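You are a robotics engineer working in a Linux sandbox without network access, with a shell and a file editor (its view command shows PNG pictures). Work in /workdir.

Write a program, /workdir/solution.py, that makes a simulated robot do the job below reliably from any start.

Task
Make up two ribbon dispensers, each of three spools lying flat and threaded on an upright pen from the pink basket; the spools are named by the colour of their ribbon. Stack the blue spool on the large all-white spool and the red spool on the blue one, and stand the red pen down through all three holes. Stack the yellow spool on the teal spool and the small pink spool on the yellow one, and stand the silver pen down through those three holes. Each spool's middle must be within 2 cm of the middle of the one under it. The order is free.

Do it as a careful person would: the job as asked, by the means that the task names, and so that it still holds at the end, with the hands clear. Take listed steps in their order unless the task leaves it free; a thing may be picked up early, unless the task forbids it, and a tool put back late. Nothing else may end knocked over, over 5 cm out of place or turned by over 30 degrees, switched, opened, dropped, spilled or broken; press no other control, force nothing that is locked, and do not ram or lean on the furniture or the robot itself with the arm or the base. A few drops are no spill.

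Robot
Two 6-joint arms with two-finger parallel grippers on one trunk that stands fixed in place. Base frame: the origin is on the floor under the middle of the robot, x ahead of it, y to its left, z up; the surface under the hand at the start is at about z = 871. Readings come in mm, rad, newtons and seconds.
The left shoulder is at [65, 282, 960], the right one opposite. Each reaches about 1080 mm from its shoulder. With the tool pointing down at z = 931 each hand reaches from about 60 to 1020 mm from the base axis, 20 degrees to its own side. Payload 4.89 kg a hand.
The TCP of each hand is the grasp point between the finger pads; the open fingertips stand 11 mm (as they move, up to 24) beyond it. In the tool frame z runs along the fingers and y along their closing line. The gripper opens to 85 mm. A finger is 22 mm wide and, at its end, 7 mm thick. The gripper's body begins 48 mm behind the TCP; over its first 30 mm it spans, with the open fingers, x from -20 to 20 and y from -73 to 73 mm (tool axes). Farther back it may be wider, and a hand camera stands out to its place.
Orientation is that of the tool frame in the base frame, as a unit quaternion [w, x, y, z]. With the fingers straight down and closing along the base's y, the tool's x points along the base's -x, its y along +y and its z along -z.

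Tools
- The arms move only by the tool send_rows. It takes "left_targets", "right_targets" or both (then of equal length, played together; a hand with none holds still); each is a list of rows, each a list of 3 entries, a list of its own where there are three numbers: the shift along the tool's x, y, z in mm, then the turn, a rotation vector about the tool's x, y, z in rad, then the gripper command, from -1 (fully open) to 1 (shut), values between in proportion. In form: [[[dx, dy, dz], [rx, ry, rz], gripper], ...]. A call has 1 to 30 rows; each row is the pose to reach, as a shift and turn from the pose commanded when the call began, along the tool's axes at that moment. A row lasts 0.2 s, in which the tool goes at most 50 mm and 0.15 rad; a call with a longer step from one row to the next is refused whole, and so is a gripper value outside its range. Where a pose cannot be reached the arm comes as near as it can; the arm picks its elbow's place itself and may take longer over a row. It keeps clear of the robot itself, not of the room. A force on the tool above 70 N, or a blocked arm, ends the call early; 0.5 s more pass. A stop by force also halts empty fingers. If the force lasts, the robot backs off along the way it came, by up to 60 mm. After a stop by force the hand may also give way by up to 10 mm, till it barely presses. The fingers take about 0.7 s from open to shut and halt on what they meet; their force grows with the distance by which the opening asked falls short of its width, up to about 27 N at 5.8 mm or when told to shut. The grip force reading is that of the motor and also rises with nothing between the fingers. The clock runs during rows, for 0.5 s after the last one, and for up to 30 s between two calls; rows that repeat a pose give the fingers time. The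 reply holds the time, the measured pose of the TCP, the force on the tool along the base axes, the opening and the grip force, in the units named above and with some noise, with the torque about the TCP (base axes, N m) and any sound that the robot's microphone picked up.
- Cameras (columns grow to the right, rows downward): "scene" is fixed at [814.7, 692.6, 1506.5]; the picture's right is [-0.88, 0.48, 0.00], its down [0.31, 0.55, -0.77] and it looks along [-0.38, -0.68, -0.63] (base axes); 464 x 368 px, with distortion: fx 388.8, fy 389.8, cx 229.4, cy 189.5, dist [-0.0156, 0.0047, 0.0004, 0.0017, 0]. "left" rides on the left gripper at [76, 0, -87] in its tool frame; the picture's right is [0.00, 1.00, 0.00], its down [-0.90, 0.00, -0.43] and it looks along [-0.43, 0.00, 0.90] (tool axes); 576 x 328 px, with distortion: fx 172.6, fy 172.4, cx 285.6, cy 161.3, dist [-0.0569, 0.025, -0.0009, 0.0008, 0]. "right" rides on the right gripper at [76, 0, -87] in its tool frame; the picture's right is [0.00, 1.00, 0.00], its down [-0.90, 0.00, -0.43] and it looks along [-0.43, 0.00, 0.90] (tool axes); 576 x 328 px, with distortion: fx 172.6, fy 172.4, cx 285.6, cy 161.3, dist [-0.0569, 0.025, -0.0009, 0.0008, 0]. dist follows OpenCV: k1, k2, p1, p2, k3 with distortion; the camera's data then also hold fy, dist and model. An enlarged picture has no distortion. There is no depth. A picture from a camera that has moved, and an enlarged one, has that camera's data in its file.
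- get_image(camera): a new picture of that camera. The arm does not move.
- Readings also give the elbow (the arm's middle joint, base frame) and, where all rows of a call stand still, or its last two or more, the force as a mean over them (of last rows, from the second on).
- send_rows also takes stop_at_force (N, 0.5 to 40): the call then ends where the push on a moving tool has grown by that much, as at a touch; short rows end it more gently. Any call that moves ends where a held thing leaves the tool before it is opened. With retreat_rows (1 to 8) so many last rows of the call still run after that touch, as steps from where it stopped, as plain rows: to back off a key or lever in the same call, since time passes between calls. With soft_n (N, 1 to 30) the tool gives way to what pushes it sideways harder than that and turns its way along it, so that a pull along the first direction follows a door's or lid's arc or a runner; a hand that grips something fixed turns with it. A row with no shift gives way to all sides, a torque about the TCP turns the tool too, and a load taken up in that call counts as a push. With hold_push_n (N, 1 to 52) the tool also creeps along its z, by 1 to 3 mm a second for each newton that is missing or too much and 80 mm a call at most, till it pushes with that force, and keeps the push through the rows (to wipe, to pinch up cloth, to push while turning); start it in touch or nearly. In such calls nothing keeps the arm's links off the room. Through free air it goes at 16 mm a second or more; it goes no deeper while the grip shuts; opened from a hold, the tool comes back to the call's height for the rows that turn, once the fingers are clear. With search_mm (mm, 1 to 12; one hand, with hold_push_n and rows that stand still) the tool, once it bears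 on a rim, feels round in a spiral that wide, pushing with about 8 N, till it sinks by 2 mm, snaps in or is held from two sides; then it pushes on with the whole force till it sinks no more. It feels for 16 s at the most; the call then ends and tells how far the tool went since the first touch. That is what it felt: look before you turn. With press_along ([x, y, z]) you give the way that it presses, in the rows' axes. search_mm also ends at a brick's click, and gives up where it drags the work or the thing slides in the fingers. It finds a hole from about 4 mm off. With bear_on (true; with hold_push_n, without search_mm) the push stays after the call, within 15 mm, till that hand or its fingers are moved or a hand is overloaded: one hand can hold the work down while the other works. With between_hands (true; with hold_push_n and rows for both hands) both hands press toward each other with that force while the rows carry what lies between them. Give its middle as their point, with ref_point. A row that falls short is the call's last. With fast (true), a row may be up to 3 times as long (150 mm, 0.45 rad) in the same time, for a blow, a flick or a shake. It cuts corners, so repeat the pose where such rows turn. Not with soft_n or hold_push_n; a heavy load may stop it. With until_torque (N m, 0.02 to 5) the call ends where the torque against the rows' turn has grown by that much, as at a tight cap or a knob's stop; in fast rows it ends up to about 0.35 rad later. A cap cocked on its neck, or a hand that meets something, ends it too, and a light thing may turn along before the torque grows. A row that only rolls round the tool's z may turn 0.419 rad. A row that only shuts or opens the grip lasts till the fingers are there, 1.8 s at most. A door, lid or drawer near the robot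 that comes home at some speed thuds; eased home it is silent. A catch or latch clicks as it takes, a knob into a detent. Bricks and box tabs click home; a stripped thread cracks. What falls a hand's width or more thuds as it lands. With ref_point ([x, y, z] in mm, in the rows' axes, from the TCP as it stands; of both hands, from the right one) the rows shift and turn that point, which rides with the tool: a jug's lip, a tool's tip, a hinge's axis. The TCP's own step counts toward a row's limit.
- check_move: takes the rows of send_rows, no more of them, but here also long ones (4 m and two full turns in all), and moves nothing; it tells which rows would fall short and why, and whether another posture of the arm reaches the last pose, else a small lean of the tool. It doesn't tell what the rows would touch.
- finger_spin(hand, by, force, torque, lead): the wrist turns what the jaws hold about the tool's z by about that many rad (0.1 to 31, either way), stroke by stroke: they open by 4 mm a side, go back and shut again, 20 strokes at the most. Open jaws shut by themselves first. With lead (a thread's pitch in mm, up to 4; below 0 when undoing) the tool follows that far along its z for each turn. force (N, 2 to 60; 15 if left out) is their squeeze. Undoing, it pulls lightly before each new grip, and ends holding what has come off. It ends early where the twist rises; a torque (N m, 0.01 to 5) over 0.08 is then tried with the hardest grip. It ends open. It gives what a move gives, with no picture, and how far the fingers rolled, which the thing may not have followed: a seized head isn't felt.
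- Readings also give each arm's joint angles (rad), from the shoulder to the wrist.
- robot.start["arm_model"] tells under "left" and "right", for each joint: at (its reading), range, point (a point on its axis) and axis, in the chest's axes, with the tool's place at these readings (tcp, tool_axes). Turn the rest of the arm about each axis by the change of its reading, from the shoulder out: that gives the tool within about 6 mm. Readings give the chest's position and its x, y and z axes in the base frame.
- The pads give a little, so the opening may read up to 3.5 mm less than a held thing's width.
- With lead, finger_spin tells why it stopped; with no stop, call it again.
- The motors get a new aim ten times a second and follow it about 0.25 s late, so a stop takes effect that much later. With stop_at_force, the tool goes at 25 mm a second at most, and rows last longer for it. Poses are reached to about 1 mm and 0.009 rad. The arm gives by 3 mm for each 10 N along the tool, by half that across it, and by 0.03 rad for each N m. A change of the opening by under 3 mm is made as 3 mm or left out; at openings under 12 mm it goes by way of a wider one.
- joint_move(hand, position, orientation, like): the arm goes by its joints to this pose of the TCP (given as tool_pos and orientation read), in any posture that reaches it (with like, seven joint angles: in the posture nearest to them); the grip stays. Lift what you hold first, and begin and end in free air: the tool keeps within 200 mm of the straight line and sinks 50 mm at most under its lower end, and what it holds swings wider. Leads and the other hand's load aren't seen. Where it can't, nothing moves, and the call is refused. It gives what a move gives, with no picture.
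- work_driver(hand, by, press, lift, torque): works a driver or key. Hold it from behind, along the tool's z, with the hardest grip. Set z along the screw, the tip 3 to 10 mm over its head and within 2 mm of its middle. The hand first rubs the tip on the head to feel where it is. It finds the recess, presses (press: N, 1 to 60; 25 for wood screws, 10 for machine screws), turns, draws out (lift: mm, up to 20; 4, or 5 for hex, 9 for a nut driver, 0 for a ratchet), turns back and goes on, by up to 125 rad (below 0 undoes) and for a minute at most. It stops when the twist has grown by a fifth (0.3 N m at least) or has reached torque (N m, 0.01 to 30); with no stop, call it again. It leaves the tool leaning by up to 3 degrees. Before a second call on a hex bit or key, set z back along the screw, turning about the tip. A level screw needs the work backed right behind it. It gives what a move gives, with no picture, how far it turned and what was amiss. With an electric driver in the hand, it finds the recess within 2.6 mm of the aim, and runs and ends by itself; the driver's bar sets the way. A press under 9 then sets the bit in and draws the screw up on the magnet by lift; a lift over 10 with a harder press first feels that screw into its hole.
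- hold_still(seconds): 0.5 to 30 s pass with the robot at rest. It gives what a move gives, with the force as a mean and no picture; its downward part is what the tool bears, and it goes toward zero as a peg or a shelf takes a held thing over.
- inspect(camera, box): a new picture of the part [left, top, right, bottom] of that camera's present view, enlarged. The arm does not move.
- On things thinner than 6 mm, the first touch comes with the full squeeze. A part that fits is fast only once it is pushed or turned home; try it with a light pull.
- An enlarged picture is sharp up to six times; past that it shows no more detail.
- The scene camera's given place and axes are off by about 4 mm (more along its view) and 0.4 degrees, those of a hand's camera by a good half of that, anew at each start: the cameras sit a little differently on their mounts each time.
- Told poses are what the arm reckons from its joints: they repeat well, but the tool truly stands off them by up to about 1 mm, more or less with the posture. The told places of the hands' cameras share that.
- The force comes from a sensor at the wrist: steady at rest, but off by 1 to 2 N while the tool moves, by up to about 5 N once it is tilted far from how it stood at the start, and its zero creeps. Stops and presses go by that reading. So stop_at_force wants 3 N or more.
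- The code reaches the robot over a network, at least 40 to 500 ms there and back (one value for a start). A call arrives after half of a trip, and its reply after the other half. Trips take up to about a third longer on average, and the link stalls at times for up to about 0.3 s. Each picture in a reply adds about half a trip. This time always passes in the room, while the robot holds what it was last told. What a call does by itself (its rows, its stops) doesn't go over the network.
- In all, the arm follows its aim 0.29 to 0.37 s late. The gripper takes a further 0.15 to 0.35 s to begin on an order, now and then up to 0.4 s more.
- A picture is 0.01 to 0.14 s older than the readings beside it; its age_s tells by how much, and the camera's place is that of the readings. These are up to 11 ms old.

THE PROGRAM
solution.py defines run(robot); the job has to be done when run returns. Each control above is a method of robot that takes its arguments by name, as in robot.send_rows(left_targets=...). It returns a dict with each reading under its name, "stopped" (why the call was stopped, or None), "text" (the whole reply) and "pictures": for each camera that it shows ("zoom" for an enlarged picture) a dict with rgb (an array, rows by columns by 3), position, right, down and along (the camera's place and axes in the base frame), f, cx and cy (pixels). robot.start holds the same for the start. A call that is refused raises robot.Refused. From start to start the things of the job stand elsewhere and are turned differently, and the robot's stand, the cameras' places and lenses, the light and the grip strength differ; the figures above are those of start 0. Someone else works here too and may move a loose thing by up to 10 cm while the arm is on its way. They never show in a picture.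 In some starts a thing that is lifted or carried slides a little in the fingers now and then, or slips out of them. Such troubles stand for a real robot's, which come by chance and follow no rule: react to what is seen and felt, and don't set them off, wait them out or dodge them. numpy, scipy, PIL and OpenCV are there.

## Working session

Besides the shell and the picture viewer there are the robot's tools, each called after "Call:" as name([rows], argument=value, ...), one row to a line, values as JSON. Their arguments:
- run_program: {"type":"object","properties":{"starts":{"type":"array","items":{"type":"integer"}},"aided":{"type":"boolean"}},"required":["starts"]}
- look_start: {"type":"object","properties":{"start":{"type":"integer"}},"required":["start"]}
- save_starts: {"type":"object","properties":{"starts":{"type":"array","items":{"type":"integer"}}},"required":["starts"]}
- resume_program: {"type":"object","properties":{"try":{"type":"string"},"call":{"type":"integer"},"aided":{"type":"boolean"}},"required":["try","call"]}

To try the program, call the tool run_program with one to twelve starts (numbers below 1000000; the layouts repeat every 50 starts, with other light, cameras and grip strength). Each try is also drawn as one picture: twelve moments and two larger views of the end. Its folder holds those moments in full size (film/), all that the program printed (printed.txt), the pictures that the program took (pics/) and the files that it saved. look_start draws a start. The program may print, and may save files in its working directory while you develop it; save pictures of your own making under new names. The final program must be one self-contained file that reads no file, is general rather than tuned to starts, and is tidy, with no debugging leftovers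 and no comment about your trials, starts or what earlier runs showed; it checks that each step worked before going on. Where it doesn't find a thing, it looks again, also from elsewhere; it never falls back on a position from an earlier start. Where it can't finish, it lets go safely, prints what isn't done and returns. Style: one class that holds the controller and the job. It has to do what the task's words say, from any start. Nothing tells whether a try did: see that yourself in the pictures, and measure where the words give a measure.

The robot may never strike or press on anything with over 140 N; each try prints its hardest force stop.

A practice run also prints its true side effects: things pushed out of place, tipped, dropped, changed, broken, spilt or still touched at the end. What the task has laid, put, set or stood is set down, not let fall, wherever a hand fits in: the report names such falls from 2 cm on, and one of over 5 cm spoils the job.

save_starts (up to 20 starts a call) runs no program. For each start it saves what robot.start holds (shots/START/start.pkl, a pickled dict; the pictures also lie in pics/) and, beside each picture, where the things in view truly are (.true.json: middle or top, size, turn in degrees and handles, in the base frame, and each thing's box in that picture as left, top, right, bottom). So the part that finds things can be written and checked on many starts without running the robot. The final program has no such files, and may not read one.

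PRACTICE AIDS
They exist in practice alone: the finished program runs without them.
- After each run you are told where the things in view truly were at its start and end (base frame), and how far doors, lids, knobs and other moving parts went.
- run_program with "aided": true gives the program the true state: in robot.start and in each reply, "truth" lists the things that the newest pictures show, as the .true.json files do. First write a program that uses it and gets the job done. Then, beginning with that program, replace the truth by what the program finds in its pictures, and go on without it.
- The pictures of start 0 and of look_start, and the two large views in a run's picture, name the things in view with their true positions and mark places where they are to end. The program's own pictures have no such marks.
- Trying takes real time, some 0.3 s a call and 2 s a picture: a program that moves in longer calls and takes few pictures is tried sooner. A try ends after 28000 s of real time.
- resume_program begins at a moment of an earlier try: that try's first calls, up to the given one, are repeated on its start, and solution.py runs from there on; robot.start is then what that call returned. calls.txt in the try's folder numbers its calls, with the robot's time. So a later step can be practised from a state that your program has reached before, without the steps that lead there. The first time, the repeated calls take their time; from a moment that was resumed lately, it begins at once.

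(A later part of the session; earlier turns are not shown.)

```bash
cd /workdir; sed -n 900,1440p dev/main.py
```

```text
        yaw = self.pick_spool(name, goal)
        if yaw is None:
            return
        arrived = self.put_spool(name, base, goal, yaw)
        if not arrived and self.holds(LEFT, diameter):
            home = self.bare_place(name) + height * Z
            self.put_spool(name, None, home, self.best_yaw(name, home, Z, 0, yaw)[1])
        self.let_go(name)
        self.normal[name] = Z
        if not self.track(self.look(LEFT, self.top[name], 75), name, 15, tilt_free=True):
            self.locate(name, self.top[name])
        if base and not arrived and not self.covering(base):
            self.locate(base, self.top[base])

    def bare_place(self, name):
        """Of the places where spools lay, a near one with room for this spool."""
        def merit(place):
            gaps = [apart(place, top) - SPOOLS[other][0] / 2
                    for other, top in self.top.items() if other != name]
            return min(*gaps, 85) - 0.03 * apart(place, ARM_BASE[LEFT])

        return max(self.places, key=merit)

    def lay_flat(self, name):
        """Take a spool that stands on its rim, and lean it over at a bare place. A small one is
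        held across its middle, a wide one by its faces near its top."""
        diameter, height, _ = SPOOLS[name]
        top, normal = self.top[name], self.normal[name]
        place = self.bare_place(name) + 0.35 * (diameter + height) * Z
        size, roll, depth = (diameter, 90, 6) if diameter < 80 else (height, 0, 15 - diameter / 2)
        width = size + 23

        def pose_for(middle, facing, flip):
            R = frame(facing, -Z)[:, [2, 0, 1]] @ turn(Z, roll + flip)
            return middle + (depth - fingertip(width)) * R[:, 2], R

        plans = []
        for flip, towards in product((0, 180), range(-120, 121, 30)):
            poses = (pose_for(top - height / 2 * normal, normal, flip),
                     pose_for(place, leaning(45, towards), flip))
            rooms = [self.clearance(LEFT, p + rise * Z, R, width, top)
                     for p, R in poses for rise in (0, 60)]
            plans.append((min(rooms) + 0.1 * sum(rooms) - 0.02 * abs(towards), poses))
        (p, R), (q, Q) = poses = max(plans, key=lambda plan: plan[0])[1]
        above = [within_reach(LEFT, at_height(point, 1090 + 80 * bool(self.standing)), axes)
                 for point, axes in poses]
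        self.rise(LEFT)
        self.opening[LEFT] = width
        self.must_move(LEFT, above[0])
        if self.feel_in(LEFT, p, R, R[:, 2]):
            self.grip(LEFT, 0)
            if self.holds(LEFT, size):
                self.move(LEFT, (p + 50 * Z, R), *above, (q + 40 * Z, Q), pace=25)
            self.put_down(LEFT)
        near = self.aim[LEFT][0]
        self.back_out(LEFT, 50)
        self.locate(name, near)

    def stack(self, name, base):
        """See to it that a spool lies squarely on another."""
        for attempt in range(8):
            if self.lies_on(name, base, 3 + 0.4 * attempt):
                return
            others = [other for other in self.covering(name) + self.covering(base)
                      if other != name]
            spool = max(others, key=lambda other: self.top[other][2], default=name)
            if angle_between(self.normal[spool], Z) > 75:
                self.lay_flat(spool)
            else:
                self.transfer(spool, None if others else base)
        if not self.lies_on(name, base, 6):
            raise RuntimeError(f'the {name} spool would not lie on the {base} one')

    # ---------------------------------------------------------------- pens in the basket

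    def find_basket(self):
        near = np.array([690, -260, BASKET_RIM])
        for towards, elevation in ((-40, 65), (-85, 55), (-10, 70)):
            view = self.look_from(RIGHT, near, towards, elevation, 380, 190)
            score, *basket = self.spot_basket(view, near, 170)
            if score > 0.2:
                self.basket = basket
                return
        raise RuntimeError('the basket was not found')

    def find_in_basket(self, pen):
        """The foot and the direction of a pen that stands in the basket, or None."""
        self.opening[RIGHT] = 85
        if self.basket is None:
            self.find_basket()
        for ways in (((-15, 42), (-60, 42), (-110, 42)), ((-100, 55), (-45, 60), (-20, 52))):
            middle = at_height(self.basket[0], BASKET_RIM + 35) + 20 * X
            views = [self.look_from(RIGHT, middle, *way, 290, 105) for way in ways]
            score, *basket = max((self.spot_basket(view, self.basket[0], 40) for view in views),
                                 key=lambda match: match[0])
            if score < 0.2:
                self.find_basket()
                continue
            self.basket = basket
            cells = self.cells()[:, None, None]
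            spin = turn(Z, basket[1]).T
            rims = cells + (square(15, 3) @ spin).reshape(-1, 1, 3) + (BASKET_RIM - BASKET_WAIST) * Z
            feet = cells + (square(14.1, 2.8) @ spin).reshape(-1, 3) + (BASKET_FLOOR - BASKET_WAIST) * Z
            rims, feet = (v.reshape(-1, 3) for v in np.broadcast_arrays(rims, feet))
            ups = (rims - feet) / np.linalg.norm(rims - feet, axis=1, keepdims=True)
            score, a, b = self.best_bar(views, pen, rims, feet + (PENS[pen] - 8) * ups)
            if score > 0.4:
                up = unit(b - a)
                return a - up * (a[2] - BASKET_FLOOR - PEN_RADIUS * np.hypot(*up[:2])) / up[2], up
        return None

    def cells(self):
        middle, yaw = self.basket
        return BASKET_CELLS @ turn(Z, yaw).T + at_height(middle, BASKET_WAIST)

    def lean_way(self, p, R, waist, held):
        """The poses that swing a pinched pen about its waist till it leans towards the left hand."""
        cell = min(self.cells(), key=lambda middle: apart(middle, waist))
        way = []
        for part, lift in ((0.1, 10), (0.25, 14), (0.5, 14), (0.75, 12), (1, 2)):
            direction = unit(held + (leaning(15, 105) - held) * part)
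            pivot = waist + (cell - waist) * min(1, 2 * part) + lift * direction
            Q = swing(held, direction)
            way.append((pivot + Q @ (p - waist), Q @ R))
        return way

    def plan_pinch(self, top, up, waist):
        """The roomiest way for the right hand to nip the top of a leaning pen: the pose, the
        opening and the pen's direction once held. Wide fingers may keep to one side of it; they
        draw it out as they shut, in a plane that holds its waist."""
        nip = top - 16 * up
        others = product(range(-135, 46, 15), (-14, 0, 14, 28), (0, -9, 9, -19, 19), (0, 7))
        plans = []
        for pinch in (*SURE_PINCHES, *others):
            yaw, tilt, aside, edge = pinch
            _, across, along = (waist - nip) @ down(yaw, tilt)
            roll = np.arcsin(aside / np.hypot(across, along)) - np.arctan2(across, along)
            R = down(yaw, tilt) @ turn(X, np.degrees(roll))
            width = 22 + 2.1 * abs(aside)
            p = nip + R @ [edge, aside, -fingertip(width)]
            held = unit(nip + aside * R[:, 1] - waist)
            if -5 < -np.degrees(np.arcsin(held @ R[:, 0])) < (26 if edge else 45):
                room = min(self.clearance(RIGHT, p - back * R[:, 2], R, width) for back in (0, 40))
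                room = min(room, *(self.clearance(RIGHT, *pose, 9) + 4
                                   for pose in self.lean_way(p, R, waist, held)[::2]))
                if pinch in SURE_PINCHES and room > -5:
                    return p, R, width, held
                merit = min(room, 8) + 0.1 * room - 0.05 * abs(aside) - 0.3 * edge
                plans.append((merit, p, R, width, held))
        merit, *plan = max(plans, key=lambda plan: plan[0])
        if merit < -10:
            raise RuntimeError('there is no room to take hold of the pen in the basket')
        return plan

    def lean_over(self, pen, foot, up):
        """With the right hand, lean a pen in its cell towards the left hand."""
        top = foot + PENS[pen] * up
        waist = foot + up * (BASKET_WAIST - foot[2]) / up[2]
        p, R, self.opening[RIGHT], held = self.plan_pinch(top, up, waist)
        self.must_move(RIGHT, (p + [-20, 70, 70], R), (p - 40 * R[:, 2], R))
        error = self.sideways_error(RIGHT, pen, top - 70 * up, top - 5 * up)
        if error is not None and self.feel_in(RIGHT, p + error, R, R[:, 2]):
            self.grip(RIGHT, 0)
            if self.holds(RIGHT, 9):
                self.move(RIGHT, *((q + error, Q) for q, Q in self.lean_way(p, R, waist, held)),
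                          pace=10)
            self.grip(RIGHT, 25 if self.holds(RIGHT, 9) else 35)
        self.back_out(RIGHT, 45)
        self.shift(RIGHT, np.array([-15, 40, 50]))

    def draw_from_basket(self, pen, foot, up):
        """Take a pen with the left hand and give the hold; or first lean it within its reach."""
        lean = np.degrees(np.arcsin(up @ leaning(90, LEFT_APPROACH + 180)))
        if lean < 11:
            self.lean_over(pen, foot, up)
            return None
        self.rest(RIGHT)
        top = foot + PENS[pen] * up
        R = swing(Z, up) @ down(LEFT_APPROACH, np.clip(58 - lean, 27, 42))
        p = top - PEN_STUB * up - (fingertip(9) - 13) * R[:, 2]
        self.opening[LEFT] = 30
        ready = p - 100 * R[:, 2]
        self.must_move(LEFT, (at_height(ready + 80 * Y, 1130), R), (ready, R), (p - 45 * R[:, 2], R))
        error = self.sideways_error(LEFT, pen, foot + 75 * up, top - 15 * up)
        if error is not None and self.feel_in(LEFT, p + error, R, R[:, 2]):
            self.grip(LEFT, 0)
            if self.holds(LEFT, 9):
                hold = R.T @ (foot - p), R.T @ up
                clear = at_height(self.basket[0] + 10 * (X + Y), TABLE + 118)
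                if self.move(LEFT, (p + error + 72 * up, R), pace=12):
                    self.move(LEFT, upright(hold, LEFT_APPROACH, clear), pace=20)
                return hold
            self.grip(LEFT, 30)
        self.back_out(LEFT, 70)
        return None

    # ---------------------------------------------------------------- pens that have fallen

    @staticmethod
    def lying_signs(view, pen, grid):
        """How much each point of a grid looks like a pen that lies along the grid's rows."""
        step = np.linalg.norm(grid[0, 1] - grid[0, 0])
        pixels, inside = sample(view, grid)
        pixels = cv2.GaussianBlur(pixels, (0, 0), 2 / step, sigmaY=0.9 / step)
        red, green, blue = pixels.transpose(2, 0, 1)

        def sides(values, gap):
            return np.array([np.roll(values, side * round(gap / step), 0) for side in (-1, 1)])

        def over(values, others, least, full):
            return np.clip(((values - others).min(0) - least) / (full - least), 0, 1)

        signs = inside & coloured(pixels, pen)
        if pen == 'red pen':
            return signs * over(red - green, sides(red - green, 7.5), 0, 0.5)
        # Silver is a little bluer than the table, with a light back between two shaded flanks.
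        light = pixels.mean(-1)
        return (signs * over(blue - red, sides(blue - red, 7.5), -0.01, 0.02)
                * over(light, sides(light, 4.5), -0.01, 0.05)
                * (0.3 + 0.7 * over(sides(light, 9), sides(light, 4.5), -0.01, 0.03)))

    def spot_lying(self, view, pen, near, reach, step, yaws):
        """The score, middle and direction of the line on the table that looks most like a pen."""
        matches = []
        for yaw in yaws:
            grid = lattice(reach + PENS[pen] / 2, reach + 10, step) @ turn(Z, yaw).T
            grid += at_height(near, TABLE + PEN_RADIUS)
            signs = self.lying_signs(view, pen, grid) * (grid[..., 1] > self.basket[0][1] - 60)
            length = round((PENS[pen] - 15) / step)
            scores = cv2.GaussianBlur(correlate(signs, np.ones((1, length)) / length),
                                      (0, 0), 1 / step)
            matches.append((*peak(scores, grid), turn(Z, yaw) @ X))
        return max(matches, key=lambda match: match[0])

    def fit_lying(self, views, pen, near, yaw):
        """The score, tip and direction of a pen that lies about there: each view gives a plane
        that holds it, and the groove under its cap tells how it lies along them."""
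        matches = [self.spot_lying(view, pen, near, 40, 0.75, yaw + np.arange(-15, 15, 0.6))
                   for view in views]
        best = max(match[0] for match in matches)
        planes = [(0.02 * Z, at_height(near, TABLE + PEN_RADIUS))]
        planes += [(score * unit(np.cross(along, point - view.origin)), point)
                   for view, (score, point, along) in zip(views, matches) if score > 0.45 * best]
        up = np.linalg.svd([normal for normal, _ in planes])[2][-1]
        planes.append((up, near))
        middle = np.linalg.lstsq([n for n, _ in planes], [n @ p for n, p in planes], rcond=None)[0]
        length, fits = PENS[pen], []
        for up in (up, -up):
            line = middle + np.arange(-160, 161)[:, None] * up
            signs, grooves = [], []
            for view in views:
                across = unit(np.cross(up, middle - view.origin))
                strip = line + np.arange(-10, 11)[:, None, None] * across
                signs.append(self.lying_signs(view, pen, strip)[9:12].max(0))
                light = sample(view, strip[8:13])[0].max(-1).mean(0)
                grooves.append(np.minimum(np.roll(light, 3), np.roll(light, -3)) - light)
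            barrel = np.correlate(np.sort(signs, 0)[-2:].mean(0), np.arange(length) > 7) / length
            groove = np.median(grooves, 0)[round(0.68 * length):][:len(barrel)]
            scores = barrel + 0.15 * np.tanh(np.maximum(groove, 0) / 0.08)
            fits.append((scores.max(), line[scores.argmax()], up))
        return max(fits, key=lambda fit: fit[0])

    def look_down(self, at, ways, distance, half):
        """Views of a place on the table, from the hand that reaches it more easily."""
        at = np.maximum(at, [0, self.basket[0][1] + 110, 0])
        hand = min(ARM_BASE, key=lambda hand: max(apart(at, ARM_BASE[hand]), 780))
        self.rest(OTHER[hand])
        self.opening[hand] = 85
        return [self.look_from(hand, at, *way, distance, half) for way in ways]

    def find_lying(self, pen):
        """Look for a pen round where it fell, and then all along the table. Give its tip, its
        direction and the close views of it."""
        fell = self.fallen.get(pen, self.basket[0])
        spools = np.mean(self.places, 0)
        for near in (fell, fell + 120 * X, *np.linspace(self.basket[0] + 60 * X, spools, 4),
                     spools + 150 * X):
            near = at_height(near, TABLE)
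            view, = self.look_down(near, [(-55, 86)], 370, 250)
            score, near, along = self.spot_lying(view, pen, near, 220, 1.5, np.arange(0, 180, 1.5))
            if score > 0.17:
                views = self.look_down(near, [(-55, 86), (-110, 62), (0, 62)], 320, 120)
                score, tip, up = self.fit_lying(views, pen, near, heading(along))
                if score > 0.5 and TABLE - 8 < tip[2] < TABLE + 110:
                    return tip, up, views
        raise RuntimeError(f'the {pen} was not found')

    def lying_room(self, hand, hold, tip, up):
        """The room that a hand has for a hold on a lying pen, and above it."""
        p, R = carrying(hold, tip, up, -Z)
        poses = (p, R), (p + 45 * Z, R), within_reach(hand, p + 130 * Z, R)
        return min(self.clearance(hand, *pose, 20) for pose in poses)

    def plan_pick_up(self, pen, tip, up, views):
        """The hand and the hold for a lying pen, and whether that hold will do for threading."""
        length = PENS[pen]
        choices = [(LEFT, 50, length - PEN_STUB)]
        choices += product(ARM_BASE, (-90, 90), np.arange(20, length - 10, 10))

        def merit(choice):
            hand, angle, along = choice
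            spot = tip + along * up
            # Where something stands beside the pen, the views of the table top disagree.
            floor = lattice(14, 20, 2) @ turn(Z, heading(up)).T + at_height(spot, TABLE)
            light = np.array([sample(view, floor)[0].mean(-1) for view in views])
            clutter = (light - np.median(light, (1, 2), keepdims=True)).std(0).mean()
            return (min(self.lying_room(hand, corner_hold(angle, along), tip, up), 14)
                    - 100 * clutter + 6 * (angle == 50) - 2 * (hand == RIGHT)
                    - 0.04 * abs(along - length / 2)
                    - sum(15 for place, _ in self.bad_grasps if apart(place, spot) < 15))

        choices = [(hand, angle, along) for hand, angle, along in choices
                   if self.lying_room(hand, corner_hold(angle, along), tip, up) > 0]
        if not choices:
            raise RuntimeError(f'the {pen} lies out of reach')
        hand, angle, along = max(choices, key=merit)
        return hand, corner_hold(angle, along), angle == 50

    def pick_up_pen(self, pen):
        """Take a lying pen by its top and give the hold; or first lay it where that can be done."""
        tip, up, views = self.find_lying(pen)
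        length = PENS[pen]
        self.fallen[pen] = tip + length / 2 * up
        hand, hold, ready = self.plan_pick_up(pen, tip, up, views)
        p, R = carrying(hold, tip, up, -Z)
        above = within_reach(hand, at_height(p, 1130), R)
        self.rest(OTHER[hand])
        self.rise(hand)
        self.opening[hand] = 20
        self.must_move(hand, above)
        if self.move(hand, (p + 45 * Z, R), touch=8):
            error = self.sideways_error(hand, pen, tip + 10 * up, tip + (length - 5) * up)
            if self.feel_in(hand, p if error is None else p + error, R, -Z, play=9):
                hold = R.T @ (tip - at_height(p, self.aim[hand][0][2])), hold[1]
                self.grip(hand, 0)
        if not self.holds(hand, 9):
            self.bad_grasps.append((p + fingertip(9) * R[:, 2], 0))
            self.grip(hand, 20)
        self.move(hand, (p + 45 * Z, R), above, pace=20)
        if not self.holds(hand, 9):
            return None
        if not ready:
            self.lay_pen(hand, pen, hold)
            return None
        free = np.array([600, 200, 1210])
        self.move(LEFT, (free, down(LEFT_APPROACH, -40)),
                  (free, upright(hold, LEFT_APPROACH, free)[1]), pace=25)
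        return hold

    def lay_pen(self, hand, pen, hold):
        """Lay the held pen on the bare table, between two of the places where spools lay."""
        length = PENS[pen]
        options = []
        for a, b in permutations(self.places, 2):
            up = unit(b - a)
            tip = (a + b - length * up) / 2 + PEN_RADIUS * Z
            line = np.linspace(tip, tip + length * up, 20)
            room = min(self.lying_room(hand, hold, tip, up),
                       self.lying_room(LEFT, corner_hold(50, length - PEN_STUB), tip, up),
                       *(apart(line, top).min() - SPOOLS[name][0] / 2
                         for name, top in self.top.items()))
            options.append((room - 0.05 * abs(apart(a, b) - length), tip, up))
        _, tip, up = max(options, key=lambda option: option[0])
        p, R = carrying(hold, tip, up, -Z)
        start, start_R = self.aim[hand]
        high = max(start[2], 1100 + length * abs(start_R[2] @ hold[1]))
        self.move(hand, within_reach(hand, at_height(start, high), start_R),
                  within_reach(hand, at_height(p, high), R), (p + 45 * Z, R), pace=25)
        self.fallen[pen] = self.aim[hand][0]
        self.put_down(hand)
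        self.shift(hand, 45 * Z, pace=15)

    # ---------------------------------------------------------------- threading

    def threading_yaw(self, hold, hole):
        options = []
        for yaw in range(-70, 21, 10):
            room = min(self.clearance(LEFT, *upright(hold, yaw, at_height(hole, z)), 35, hole)
                       for z in (TABLE, hole[2] + 25))
            options.append((room - 0.05 * abs(yaw + 25), yaw))
        return max(options)[1]

    def sight_pen(self, pen, spool, hold, side):
        """Measure the held pen against the hole under it, from the hand and from the side."""
        hole = self.top[spool]
        views = [self.look(LEFT, hole + 45 * Z, 75)]
        if not self.track(views[0], spool, 12):
            return None
        hole = self.top[spool]
        views.append(self.look_from(RIGHT, hole + 60 * Z, side, 30, 280, 105))
        seen = self.spot(views[1], spool, hole, 12, depth=14)
        if seen:
            ray = seen[0] - views[1].origin
            views[1].origin += hole - views[1].origin - unit(ray) * ((hole - views[1].origin) @ unit(ray))
        p, R = self.pose(LEFT)
        tip, up = p + R @ hold[0], R @ hold[1]
        free = PENS[pen] - PEN_STUB
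        score, a, b = self.bar_near(views, pen, tip + 18 * up, tip + (free - 25) * up, 36, 8)
        if score < 0.3:
            return None
        return R.T @ (a - 18 * unit(b - a) - p), R.T @ unit(b - a)

    def insert(self, pen, hold):
        """Bring the held pen down through its stack; give the hold and whether it is on the table."""
        spool = DISPENSERS[pen][-1]
        hole = self.top[spool]
        yaw = self.threading_yaw(hold, hole)
        p, R = self.aim[LEFT]
        tip = p + R @ hold[0]
        way = [hole]
        if apart(tip, self.basket[0]) < 50:  # pass the pile of boxes on its open side
            way.insert(0, self.basket[0] + 290 * Y)
        high = max(hole[2] + 24, *(self.carry_height(*leg, 0) for leg in zip([tip] + way, way)))
        if not self.move(LEFT, (p + max(0, high - tip[2]) * Z, R),
                         *(upright(hold, yaw, at_height(point, high)) for point in way),
                         upright(hold, yaw, hole + 24 * Z), pace=25):
            return hold, False
        seen = self.sight_pen(pen, spool, hold, max(yaw + 75, 30))
        if seen is None:
            self.track(self.look(LEFT), spool, 130)
            return hold, False
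        hold, hole = seen, self.top[spool]
        p, R = self.pose(LEFT)
        if apart(p + R @ hold[0], hole) > 4 or angle_between(R @ hold[1], Z) > 3:
            return hold, False
        over = upright(hold, yaw, hole + 20 * Z)
        if self.move(LEFT, over, pace=10):
            self.move(LEFT, (over[0] - (hole[2] + 32 - TABLE) * Z, over[1]), pace=10, touch=4)
        p, R = self.pose(LEFT)
        if (p + R @ hold[0])[2] < TABLE + 18:
            return hold, True
        if self.holds(LEFT, 9):
            self.move(LEFT, over, pace=10)
        return hold, False

    def thread(self, pen, hold):
        """Stand the held pen in its stack, or else lay it on the table; see what came of it."""
        for _ in range(8):
            if not self.holds(LEFT, 9):
                break
            hold, standing = self.insert(pen, hold)
            if standing:
                break
        else:
            self.rest(RIGHT)
            self.lay_pen(LEFT, pen, hold)
            self.check(pen)
            return
        p, R = self.aim[LEFT]
        self.fallen[pen] = p + R @ hold[0]
        self.grip(LEFT, 30)
        self.back_out(LEFT, 60)
        self.rest(RIGHT)
        hole = self.top[DISPENSERS[pen][-1]]
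        if apart(self.fallen[pen], hole) < 100:
            self.standing[pen] = at_height(hole, TABLE)
            self.check(pen)

    def check(self, pen):
        """Look whether a dispenser stands complete, and keep what is seen."""
        spool = DISPENSERS[pen][-1]
        views, seen = [], False
        self.opening[LEFT] = 85
        for towards in (-70, 10):
            views.append(self.look_from(LEFT, self.top[spool] + 30 * Z, towards, 48, 290, 90))
            seen |= self.track(views[-1], spool, 25)
        if not seen:
            self.locate(spool, self.top[spool])
        hole = self.top[spool]
        score, a, b = self.bar_near(views, pen, hole + 6 * Z,
                                    at_height(hole, TABLE + PENS[pen] - 8), 10, 30)
        up = unit(b - a)
        if score > 0.3 and angle_between(up, Z) < 18 and apart(a, hole) < 0.15 * SPOOLS[spool][0] + 2:
            self.standing[pen] = at_height(hole, TABLE)
            self.fallen.pop(pen, None)
        else:
            self.standing.pop(pen, None)
            self.fallen.setdefault(pen, hole)

    # ---------------------------------------------------------------- the job

    def fetch(self, pen):
        """Try to get a pen into the left hand, from the basket or from where it fell."""
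        self.rest(LEFT)
        if pen not in self.fallen or apart(self.fallen[pen], self.basket[0]) < 150:
            found = self.find_in_basket(pen)
            if found:
                return self.draw_from_basket(pen, *found)
        return self.pick_up_pen(pen)

    def stand_pen(self, pen):
        """See to it that a pen stands through its three spools."""
        for _ in range(8):
            if pen in self.standing or not self.stacked(DISPENSERS[pen]):
                return
            hold = self.fetch(pen)
            if hold:
                self.thread(pen, hold)

    def attempt(self, step, *what):
        """Do a step; if it fails, say why, and leave both hands empty and at rest."""
        try:
            step(*what)
            return True
        except (RuntimeError, self.robot.Refused) as trouble:
            print('Trouble:', trouble)
            self.withdraw()
            return False

    def withdraw(self):
        for hand in ARM_BASE:
            if self.opening[hand] == 0:
                self.put_down(hand)
            self.rise(hand)
            self.move(hand, (REST[hand], down()))

    def run(self):
        if self.attempt(self.survey) or self.attempt(self.survey):
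            for _ in range(3):
                for layer in (1, 2):
                    for pen, spools in DISPENSERS.items():
                        if pen not in self.standing and self.stacked(spools[:layer]):
                            self.attempt(self.stack, spools[layer], spools[layer - 1])
                for pen in DISPENSERS:
                    self.attempt(self.stand_pen, pen)
                for pen in list(self.standing)[:-1]:
                    self.attempt(self.check, pen)
                if len(self.standing) == len(DISPENSERS):
                    break
        self.withdraw()
        for pen, spools in DISPENSERS.items():
            if pen not in self.standing:
                print(f'Not done: the dispenser of the {", ".join(spools)} spools and the {pen}.')


def run(robot):
    DispenserMaker(robot).run()
```

```bash
cd /workdir; cat dev/dbg.py; cat dev/lg.sh; cat dev/pv.py; cat tmp/ed.py; ls runs | tail -30
```

```text
# ======== development wrapper ========
import pickle, time, traceback, builtins
np.set_printoptions(precision=1,suppress=True,linewidth=220)
CAP=800; LOG=[]; PICS=[]; TRUE={}
def log(*a,show=False):
    t=' '.join(str(x) for x in a).replace('array','').replace('np.float64','').replace('\n',' '); LOG.append(t)
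    if show: builtins.print(t[:200])
def truth_of(r):
    T={}
    for t in r.get('truth') or []:
        if t['name']=='ribbon spool': T[[n for n,v in SPOOLS.items() if v[:2]==(t['size'][0],t['size'][2])][0]]=t
        elif t['name']=='pen': T['red pen' if t['size'][2]==150 else 'silver pen']=t
        elif t['name'] not in('key','magazine','wired bead ring','sticker sheet','book'): T[t['name']]=t
    return T
def plan_drops(g): return {}
class Tap:
    def __init__(s,robot): s.r=robot; s.start=robot.start; s.Refused=robot.Refused; s.n=0; s.t=0; s.ctx=[]; s.note(robot.start); s.snaps={}; s.plan=plan_drops(np.random.default_rng(int(robot.start['pictures']['scene']['rgb'].sum()) if 'scene' in robot.start['pictures'] else 0))
    def note(s,r):
        for k,t in truth_of(r).items():
            if k in TRUE and np.linalg.norm(np.array(t['centre'])-TRUE[k]['centre'])>1.5: log('      TRUE',k,TRUE[k]['centre'],'->',t['centre'],'tilt',t['tilt'],'yaw',t['yaw'])
            TRUE[k]=t
    def drop(s,k):
        # test harness: opens the hand part way along a carry, to practise the recovery
        if 'left_targets' not in k or not s.ctx or s.job.opening[LEFT]!=0 or 'stop_at_force' in k: return
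        c=[x for x in s.ctx if x.startswith(('put_spool','draw_from','thread'))]
        if not c: return
        w=c[-1].split(); what=' '.join(w[1:3]) if w[2:3]==['pen'] else w[1]
        if what not in s.plan: return
        rows=k['left_targets']; P=np.array([[0,0,0]]+[r[0] for r in rows]); d=np.cumsum(np.linalg.norm(np.diff(P,axis=0),axis=1))
        if d[-1]<s.plan[what]: s.plan[what]-=d[-1]; return
        i=int(np.argmax(d>=s.plan.pop(what))); o=0.2 if 'pen' in what else -1
        rows=[[a,b,o if j>=i else g] for j,(a,b,g) in enumerate(rows+rows[-1:]*4)][:min(i+4,30)]
        s.r.send_rows(left_targets=rows); r=s.r.send_rows(left_targets=[[[0,0,0],[0,0,0],1]]); s.n+=1
        r['stopped']='HARNESS let go of '+what; return r
    def __getattr__(s,name):
        def call(**k):
            if s.t>CAP: raise KeyboardInterrupt
            r=s.drop(k) if name=='send_rows' else None
            r=r or getattr(s.r,name)(**k); s.n+=1; s.t=r.get('time_s',s.t)
            if name=='send_rows':
                h='left' if 'left_targets' in k else 'right'
                extra=[l for l in r['text'].split('\n') if l and not l.startswith(('left','right','chest','time_s','stopped','truth'))]
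                st=(r['stopped'] or '')[:110]
                log(f"#{s.n} {s.t:.1f} {h[0]}",r[h+'_tool_pos'],'F',r[h+'_ft_force'],'w',r[h+'_grip_width'],'rows',len(k[h+'_targets']),k.get('stop_at_force',''),st,extra or '',show=bool(extra) or (bool(st) and 'as was asked' not in st))
            else:
                P=r['pictures']; PICS.append(dict(n=s.n,ctx='/'.join(s.ctx),cam=k['camera'],pic=P.get('zoom') or P[k['camera']],zoom='zoom' in P,T=truth_of(r),mount=s.job.mount[k['camera']].copy(),pose=s.job.pose(k['camera'])))
                log(f"#{s.n} {s.t:.1f} pic {len(PICS)-1}",k['camera'],k.get('box','')); s.note(r)
            return r
        return call
def trace(name,quiet=False,after=None):
    f=getattr(DispenserMaker,name); static=isinstance(DispenserMaker.__dict__[name],staticmethod)
    def short(a): return [x for x in a if isinstance(x,(str,int,float)) or (isinstance(x,np.ndarray) and x.size<4)]
    def g(self,*a,**k):
        tap=self.robot
        if not quiet:
            log('>'*(len(tap.ctx)+1),name,*short(a)); tap.ctx.append(name+''.join(' '+x for x in a if isinstance(x,str)))
            tap.snaps.setdefault(tap.n,pickle.dumps({k:v for k,v in self.__dict__.items() if k not in('robot','lens','reading')}))
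        try: r=f(*a,**k) if static else f(self,*a,**k)
        finally:
            if not quiet: tap.ctx.pop()
        if r is not None or quiet or after:
            with np.printoptions(precision=2): log('   =',name,*(short(a) if quiet else []),'->',r[:2] if name=='find_lying' else r,after(self,a,r) if after else '')
        return r
    setattr(DispenserMaker,name,g)
def _spool(self,a,r):
    n=a[1]; return (n,self.top[n],'ERR',self.top[n]-self.normal[n]*SPOOLS[n][1]/2-TRUE[n]['centre']) if n in TRUE else (n,self.top[n])
def _pen(self,a,r):
    if r is None or a[0] not in TRUE: return ''
    t=TRUE[a[0]]; return 'ERR',r[0]+r[1]*PENS[a[0]]/2-t['centre'],'tilt %.1f'%angle_between(r[1],Z),t['tilt'],'az %.0f'%heading(r[1])
def _held(self,a,r):
    if r is None: return 'NONE'
    p,R=self.pose(LEFT); tip,up=p+R@r[0],R@r[1]; return 'tip-hole',tip-self.top[a[1]],_pen(self,a,(tip,up))
for n in('survey','locate','pick_spool','put_spool','transfer','stack','find_basket','lean_over','draw_from_basket','thread','insert','lay_pen','pick_up_pen','withdraw','lay_flat'): trace(n)
trace('check',after=lambda s,a,r:list(s.standing)); trace('find_in_basket',after=_pen); trace('find_lying',after=_pen); trace('sight_pen',after=_held)
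trace('calibrate',True,lambda s,a,r:[m*([1]*3+[300]*3) for m in s.mount.values()]+[(n,s.top[n][:2]-TRUE[n]['centre'][:2]) for n in s.top if n in TRUE])
for n in('plan_transfer','fit_face','best_bar','sideways_error','spot_basket','threading_yaw','spot_lying','fit_lying','plan_pick_up','plan_pinch','feel_in','spot_on_rim','find_slanted'): trace(n,True)
trace('note_spool',True,_spool)
def run(robot):
    tap=Tap(robot); job=tap.job=DispenserMaker(tap); t0=time.time()
    try: job.run()
    except KeyboardInterrupt: log('CAPPED',show=True)
    except Exception: log(traceback.format_exc()[-900:]); builtins.print(traceback.format_exc()[-900:])
    finally:
        log('end calls',tap.n,'pics',len(PICS),'sim %.0f'%tap.t,'standing',list(job.standing),{k:sum(('> '+k+' ') in l for l in LOG) for k in('transfer','locate','lean_over','sight_pen','pick_up_pen','lay_pen','lay_flat')},show=True)
        pickle.dump(PICS,open('pics.pkl','wb')); pickle.dump(tap.snaps,open('snaps.pkl','wb')); open('log.txt','w').write('\n'.join(LOG))
#!/bin/sh
grep -v 'TRUE \(key\|maga\|wired\|stick\)' /workdir/runs/$1*/log.txt | grep -v '= spot_basket' | sed 's/-> None//' | cut -c1-${2:-230}
import sys,pickle,glob; sys.path.insert(0,'/workdir/dev')
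from data import mont
import numpy as np, cv2
def pics(run): return pickle.load(open(glob.glob(f'/workdir/runs/{run}*/pics.pkl')[0],'rb'))
if __name__=='__main__':
    ims=[];lab=[]
    for a in sys.argv[2:]:
        run,ids=a.split(':'); P=pics(run)
        for i in ids.split(','):
            m=P[int(i)]['pic']['rgb']; s=420/max(m.shape[:2]); ims.append(cv2.resize(m,None,fx=s,fy=s,interpolation=cv2.INTER_AREA)); lab.append(run[-7:]+':'+i)
    mont(ims,'/workdir/tmp/v.png',int(sys.argv[1]),1,lab)
s=open('/workdir/dev/main.py').read()
def rep(a,b,n=1):
    global s
    assert s.count(a)==n,(s.count(a),a); s=s.replace(a,b)
def between(a,b,new):
    global s
    i=s.index(a); j=s.index(b,i); s=s[:i]+new+s[j:]
def done():
    import ast; ast.parse(s); open('/workdir/dev/main.py','w').write(s)
014_start78
014_start79
015_start103
015_start104
015_start105
015_start106
015_start107
015_start108
015_start109
015_start110
016_start104
016_start106
016_start110
016_start111
016_start112
016_start113
016_start114
016_start115
017_start116
017_start117
017_start118
017_start119
017_start120
017_start121
017_start122
017_start123
017_start124
017_start125
017_start126
017_start127
```

```bash
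cd /workdir; for s in 118 121 124 116 117; do echo == $s; sh dev/lg.sh 017_start$s 200 | grep -A40 '> thread red pen' | grep -v 'fit_face\|best_bar\|threading' | head -36; done; ls runs/017_start118
```

```text
== 118
> thread red pen
>> insert red pen
#162 401.9 l [641.3, 243.7, 1114.8] F [-0.1, -1.0, -0.5] w 7.7 rows 24   
>>> sight_pen red pen red 55
#163 401.9 pic 48 left [216, 39, 355, 178]
      TRUE red pen [646.0, -224.0, 942.0] -> [644.0, 243.0, 1055.0] tilt 1 yaw -78.0
   = note_spool red [647.28 241.99 955.12] [0. 0. 1.]  ('red', ([647.34, 241.97, 955.  ]), 'ERR', ([-0.66, -1.03,  0.  ]))
#164 406.6 r [575.5, 137.7, 1145.6] F [0.3, -1.8, 0.0] w 85.1 rows 14   
#165 406.6 pic 49 right [220, 64, 352, 196]
   = sight_pen -> (([ 59.39,  -0.72, 123.43]), ([-0.45,  0.  , -0.89])) ('tip-hole', ([-3.97,  0.02, 22.95]), ('ERR', ([-0.21, -0.93, -2.05]), 'tilt 0.3', 1, 'az 12'))
#166 409.6 l [643.0, 243.4, 1112.0] F [-0.2, -1.1, -0.5] w 7.7 rows 3   
#167 415.2 l [644.1, 243.6, 1005.8] F [0.5, -0.7, 0.8] w 7.7 rows 12 4 stopped in row 12 (left hand): the force on the tool changed by as much as was asked; the commanded pose now l 
   = insert -> ((([ 59.39,  -0.72, 123.43]), ([-0.45,  0.  , -0.89])), True) 
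#168 416.9 l [644.0, 243.6, 1005.8] F [0.1, -0.6, 0.2] w 30.4 rows 1   
#169 419.1 l [618.5, 253.0, 1058.8] F [-0.4, -1.4, 0.0] w 30.4 rows 6   
#170 423.0 r [409.3, -284.5, 1230.5] F [-0.1, -0.4, 0.2] w 85.1 rows 14   
>> check red pen
#171 425.6 l [618.4, 253.1, 1106.1] F [0.6, -0.6, 0.2] w 84.7 rows 4   
#172 428.5 l [617.5, 324.3, 1156.9] F [-0.8, -1.6, 0.9] w 84.7 rows 9   
#173 428.5 pic 50 left [231, 76, 340, 185]
      TRUE red pen [644.0, 243.0, 1055.0] -> [652.0, 237.0, 946.0] tilt 6 yaw -79.0
   = note_spool red [647.2  242.58 954.98] [-0. -0.  1.]  ('red', ([647.19, 242.59, 955.  ]), 'ERR', ([-0.81, -0.41,  0.  ]))
#174 432.7 l [561.4, 226.7, 1156.9] F [0.2, -0.1, -1.1] w 84.7 rows 12   
#175 432.7 pic 51 left [231, 75, 340, 184]
   = note_spool red [648.34 242.24 954.17] [ 0. -0.  1.]  ('red', ([647.69, 242.12, 955.  ]), 'ERR', ([-0.31, -0.88,  0.  ]))
   = check  ['silver pen', 'red pen']
> check silver pen
#176 437.6 l [767.1, 282.3, 1160.4] F [-1.6, -1.1, 1.5] w 84.7 rows 12   
#177 437.6 pic 52 left [231, 76, 340, 185]
   = note_spool pink [795.98 202.86 962.9 ] [-0.  0.  1.]  ('pink', ([796.78, 200.68, 960.  ]), 'ERR', ([-0.22, -0.32,  0.  ]))
#178 441.9 l [711.2, 186.1, 1161.8] F [0.0, 0.1, -0.5] w 84.7 rows 12   
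#179 441.9 pic 53 left [230, 75, 339, 184]
== 121
> thread red pen
>> insert red pen
#155 329.1 l [726.1, 190.1, 1115.8] F [1.0, 1.1, 0.3] w 7.6 rows 23   
>>> sight_pen red pen red 55
#156 329.1 pic 44 left [216, 38, 355, 177]
      TRUE red pen [746.0, -273.0, 942.0] -> [730.0, 188.0, 1056.0] tilt 1 yaw -78.0
   = note_spool red [731.29 188.42 955.11] [0. 0. 1.]  ('red', ([731.34, 188.4 , 955.  ]), 'ERR', ([-0.66, -0.6 ,  0.  ]))
#157 333.2 r [658.2, 83.1, 1145.1] F [-1.5, -0.2, -0.6] w 85.1 rows 14   
#158 333.2 pic 45 right [220, 65, 351, 197]
   = sight_pen -> (([ 58.5 ,  -1.4 , 123.62]), ([-0.45,  0.01, -0.89])) ('tip-hole', ([-3.  , -0.75, 24.07]), ('ERR', ([-0.95,  0.01, -1.94]), 'tilt 0.6', 1, 'az 27'))
#159 335.7 l [727.5, 190.4, 1111.6] F [1.7, 1.0, 0.8] w 7.6 rows 3   
#160 341.1 l [728.3, 190.7, 1005.5] F [1.4, 1.5, 1.8] w 7.6 rows 12 4 stopped in row 12 (left hand): the force on the tool changed by as much as was asked; the commanded pose now l 
   = insert -> ((([ 58.5 ,  -1.4 , 123.62]), ([-0.45,  0.01, -0.89])), True) 
#161 342.7 l [728.3, 190.7, 1005.5] F [1.2, 1.5, 0.9] w 29.6 rows 1   
#162 344.8 l [702.1, 200.1, 1059.3] F [1.5, 1.1, 0.1] w 29.6 rows 6   
#163 348.4 r [408.5, -285.3, 1229.5] F [-0.1, -0.1, -0.7] w 85.1 rows 14   
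>> check red pen
#164 350.1 l [702.2, 200.2, 1105.6] F [0.7, 0.5, 0.5] w 85.1 rows 4   
#165 352.8 l [701.4, 270.4, 1157.2] F [1.8, 0.0, -0.1] w 85.1 rows 9   
#166 352.8 pic 46 left [230, 75, 339, 184]
      TRUE red pen [730.0, 188.0, 1056.0] -> [727.0, 195.0, 946.0] tilt 5 yaw -79.0
   = note_spool red [731.31 189.45 955.89] [-0.  0.  1.]  ('red', ([731.55, 188.79, 955.  ]), 'ERR', ([-0.45, -0.21,  0.  ]))
#167 356.4 l [645.3, 173.6, 1156.6] F [0.3, 1.4, 1.0] w 85.1 rows 12   
#168 356.4 pic 47 left [231, 76, 340, 185]
   = note_spool red [731.18 188.42 955.83] [-0.  0.  1.]  ('red', ([731.82, 188.53, 955.  ]), 'ERR', ([-0.18, -0.47,  0.  ]))
   = check  ['silver pen', 'red pen']
> check silver pen
#169 360.9 l [840.7, 242.3, 1161.1] F [2.8, 1.0, 0.0] w 85.1 rows 12   
#170 360.9 pic 48 left [231, 77, 340, 185]
   = note_spool pink [870.11 162.67 963.07] [-0.  0.  1.]  ('pink', ([870.94, 160.4 , 960.  ]), 'ERR', ([-1.06,  0.4 ,  0.  ]))
#171 364.6 l [784.6, 145.2, 1161.5] F [0.5, 1.5, 0.8] w 85.1 rows 12   
#172 364.6 pic 49 left [231, 76, 340, 185]
== 124
> thread red pen
>> insert red pen
#155 351.9 l [675.2, 241.0, 1115.1] F [1.9, 0.0, 0.7] w 7.5 rows 24   
>>> sight_pen red pen red 55
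#156 351.9 pic 44 left [215, 37, 355, 177]
      TRUE red pen [696.0, -222.0, 942.0] -> [682.0, 239.0, 1053.0] tilt 0 yaw -80.0
   = note_spool red [680.21 240.27 955.81] [ 0. -0.  1.]  ('red', ([680.64, 240.12, 955.  ]), 'ERR', ([0.64, 1.12, 0.  ]))
#157 356.3 r [607.2, 135.5, 1146.6] F [-3.1, 0.3, 0.8] w 85.3 rows 14   
#158 356.3 pic 45 right [219, 65, 350, 196]
   = sight_pen -> (([ 55.66,   1.65, 125.44]), ([-0.45, -0.01, -0.89])) ('tip-hole', ([ 2.72, -0.83, 22.9 ]), ('ERR', ([ 1.75,  0.88, -0.1 ]), 'tilt 0.6', 0, 'az -146'))
#159 359.1 l [673.4, 242.4, 1112.0] F [1.8, 0.4, 0.7] w 7.5 rows 3   
#160 364.6 l [673.7, 242.1, 1007.9] F [1.7, 0.2, 2.0] w 7.5 rows 12 4 stopped in row 12 (left hand): the force on the tool changed by as much as was asked; the commanded pose now l 
   = insert -> ((([ 55.66,   1.65, 125.44]), ([-0.45, -0.01, -0.89])), True) 
#161 366.2 l [673.7, 242.1, 1007.9] F [1.8, 0.1, 1.2] w 30.4 rows 1   
#162 368.4 l [648.1, 251.4, 1061.0] F [2.1, 0.4, 0.0] w 30.4 rows 6   
#163 372.2 r [409.8, -285.3, 1231.2] F [-0.1, 0.7, 0.0] w 85.3 rows 14   
>> check red pen
#164 374.0 l [647.8, 251.4, 1106.8] F [1.7, 0.5, 0.3] w 85.3 rows 4   
#165 376.8 l [650.7, 322.5, 1157.0] F [0.2, -1.2, -0.5] w 85.3 rows 9   
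#166 376.8 pic 46 left [231, 76, 339, 185]
      TRUE red pen [681.0, 238.0, 1053.0] -> [678.0, 235.0, 946.0] tilt 2 yaw -79.0
   = note_spool red [680.42 240.31 956.33] [-0. -0.  1.]  ('red', ([680.78, 239.33, 955.  ]), 'ERR', ([0.78, 0.33, 0.  ]))
#167 380.9 l [594.6, 224.1, 1156.9] F [2.7, 1.0, 1.1] w 85.3 rows 12   
#168 380.9 pic 47 left [231, 76, 340, 185]
   = note_spool red [679.97 239.77 956.57] [0. 0. 1.]  ('red', ([681.19, 239.98, 955.  ]), 'ERR', ([1.19, 0.98, 0.  ]))
   = check  ['silver pen', 'red pen']
> check silver pen
#169 385.6 l [793.1, 292.8, 1161.1] F [-0.2, -0.5, 0.0] w 85.3 rows 12   
#170 385.6 pic 48 left [231, 77, 339, 185]
   = note_spool pink [822.12 211.57 962.82] [-0.  0.  1.]  ('pink', ([822.88, 209.47, 960.  ]), 'ERR', ([-0.12,  0.47,  0.  ]))
#171 389.6 l [736.5, 194.0, 1161.7] F [2.9, 0.3, 1.1] w 85.3 rows 12   
#172 389.6 pic 49 left [231, 76, 340, 185]
== 116
> thread red pen
>> insert red pen
#162 343.7 l [625.7, 190.6, 1116.1] F [-0.8, -0.2, -0.7] w 7.5 rows 24   
>>> sight_pen red pen red 55
#163 343.7 pic 48 left [216, 37, 355, 177]
      TRUE red pen [647.0, -274.0, 942.0] -> [632.0, 188.0, 1056.0] tilt 0 yaw -81.0
   = note_spool red [631.03 190.15 955.78] [ 0. -0.  1.]  ('red', ([631.44, 190.01, 955.  ]), 'ERR', ([-0.56,  1.01,  0.  ]))
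#164 347.7 r [558.1, 85.4, 1146.1] F [-0.8, -2.2, 2.1] w 84.8 rows 13   
#165 347.7 pic 49 right [220, 65, 351, 196]
   = sight_pen -> (([ 57.32,  -0.37, 124.57]), ([-0.46,  0.  , -0.89])) ('tip-hole', ([ 0.4 , -1.59, 23.71]), ('ERR', ([ 0.14,  0.47, -2.29]), 'tilt 0.2', 0, 'az 9'))
#166 350.4 l [625.8, 192.0, 1112.5] F [-1.2, -0.1, -0.2] w 7.5 rows 3   
#167 355.9 l [625.4, 192.4, 1005.8] F [-1.0, -0.2, 1.1] w 7.5 rows 12 4 stopped in row 12 (left hand): the force on the tool changed by as much as was asked; the commanded pose now l 
   = insert -> ((([ 57.32,  -0.37, 124.57]), ([-0.46,  0.  , -0.89])), True) 
#168 357.4 l [625.3, 192.4, 1005.8] F [-0.8, 0.3, 0.4] w 30.4 rows 1   
#169 359.5 l [598.8, 202.2, 1058.5] F [-1.3, -0.2, -0.5] w 30.4 rows 6   
#170 362.9 r [408.8, -284.5, 1230.2] F [0.7, 1.0, -0.8] w 84.8 rows 13   
>> check red pen
#171 364.6 l [599.8, 201.3, 1107.1] F [-1.1, 0.0, -0.7] w 84.8 rows 4   
#172 367.3 l [601.1, 272.9, 1156.5] F [-0.4, -0.6, -0.8] w 84.8 rows 9   
#173 367.3 pic 50 left [231, 76, 340, 185]
      TRUE red pen [632.0, 188.0, 1056.0] -> [633.0, 191.0, 946.0] tilt 0 yaw -81.0
   = note_spool red [631.86 190.68 955.44] [-0. -0.  1.]  ('red', ([631.98, 190.35, 955.  ]), 'ERR', ([-0.02,  1.35,  0.  ]))
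#174 371.1 l [545.6, 174.6, 1156.2] F [-0.9, 0.6, -0.3] w 84.8 rows 12   
#175 371.1 pic 51 left [231, 75, 340, 184]
   = note_spool red [631.2  189.32 956.18] [-0.  0.  1.]  ('red', ([632.13, 189.48, 955.  ]), 'ERR', ([0.13, 0.48, 0.  ]))
   = check  ['silver pen', 'red pen']
> check silver pen
#176 375.7 l [741.3, 242.7, 1160.9] F [-0.7, -0.5, -0.7] w 84.8 rows 12   
#177 375.7 pic 52 left [231, 76, 340, 185]
   = note_spool pink [770.52 163.08 963.11] [-0.  0.  1.]  ('pink', ([771.37, 160.75, 960.  ]), 'ERR', ([0.37, 1.75, 0.  ]))
#178 379.5 l [684.9, 145.5, 1161.3] F [-1.4, 0.7, -0.2] w 84.8 rows 12   
#179 379.5 pic 53 left [230, 76, 339, 185]
== 117
> thread red pen
>> insert red pen
#164 325.8 l [725.9, 242.9, 1114.9] F [0.3, -0.7, 0.0] w 7.7 rows 24   
>>> sight_pen red pen red 55
#165 325.8 pic 48 left [216, 38, 356, 178]
      TRUE red pen [747.0, -223.0, 942.0] -> [730.0, 241.0, 1056.0] tilt 1 yaw -80.0
   = note_spool red [732.29 241.   954.38] [0. 0. 1.]  ('red', ([731.97, 241.12, 955.  ]), 'ERR', ([-0.03,  0.12,  0.  ]))
#166 329.8 r [659.1, 136.5, 1145.8] F [-1.1, -1.9, -0.6] w 84.7 rows 15   
#167 329.8 pic 49 right [219, 65, 351, 196]
   = sight_pen -> (([ 58.24,  -0.66, 123.66]), ([-0.46,  0.  , -0.89])) ('tip-hole', ([-3.13, -0.13, 23.77]), ('ERR', ([-0.69,  0.11, -2.23]), 'tilt 0.4', 1, 'az 14'))
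#168 332.1 l [726.9, 243.5, 1111.8] F [0.4, 0.2, 0.1] w 7.7 rows 3   
#169 337.5 l [727.0, 243.3, 1005.3] F [0.6, 0.2, 1.0] w 7.7 rows 12 4 stopped in row 12 (left hand): the force on the tool changed by as much as was asked; the commanded pose now l 
   = insert -> ((([ 58.24,  -0.66, 123.66]), ([-0.46,  0.  , -0.89])), True) 
#170 338.8 l [727.0, 243.3, 1005.3] F [0.4, 0.5, 0.0] w 30.4 rows 1   
#171 340.8 l [701.7, 252.1, 1058.4] F [0.5, 0.2, -0.5] w 30.4 rows 6   
#172 344.6 r [410.4, -285.4, 1229.5] F [0.4, 0.6, 0.1] w 84.7 rows 15   
>> check red pen
#173 346.1 l [701.1, 252.7, 1106.1] F [0.4, 0.6, -0.1] w 85.0 rows 4   
#174 348.7 l [702.0, 323.7, 1156.1] F [-0.5, -0.2, 0.7] w 85.0 rows 9   
#175 348.7 pic 50 left [231, 76, 340, 185]
      TRUE red pen [730.0, 241.0, 1056.0] -> [732.0, 242.0, 946.0] tilt 0 yaw -80.0
   = note_spool red [731.94 241.04 954.58] [0. 0. 1.]  ('red', ([731.83, 241.35, 955.  ]), 'ERR', ([-0.17,  0.35,  0.  ]))
#176 352.1 l [645.7, 226.6, 1157.0] F [0.7, 0.1, -0.2] w 85.0 rows 12   
#177 352.1 pic 51 left [231, 75, 340, 184]
   = note_spool red [732.23 241.52 955.1 ] [-0.  0.  1.]  ('red', ([732.31, 241.53, 955.  ]), 'ERR', ([0.31, 0.53, 0.  ]))
   = check  ['silver pen', 'red pen']
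> check silver pen
#178 356.4 l [840.8, 293.5, 1161.0] F [-0.6, -0.1, 0.7] w 85.0 rows 12   
#179 356.4 pic 52 left [231, 77, 340, 185]
   = note_spool pink [869.67 212.19 962.03] [-0.  0.  1.]  ('pink', ([870.2 , 210.66, 960.  ]), 'ERR', ([ 0.2 , -0.34,  0.  ]))
#180 359.9 l [784.1, 195.6, 1161.1] F [0.8, 0.5, -0.4] w 85.0 rows 12   
#181 359.9 pic 53 left [230, 75, 340, 184]
calls.txt
film
film.png
log.txt
pics
pics.pkl
printed.txt
snaps.pkl
solution.py
```

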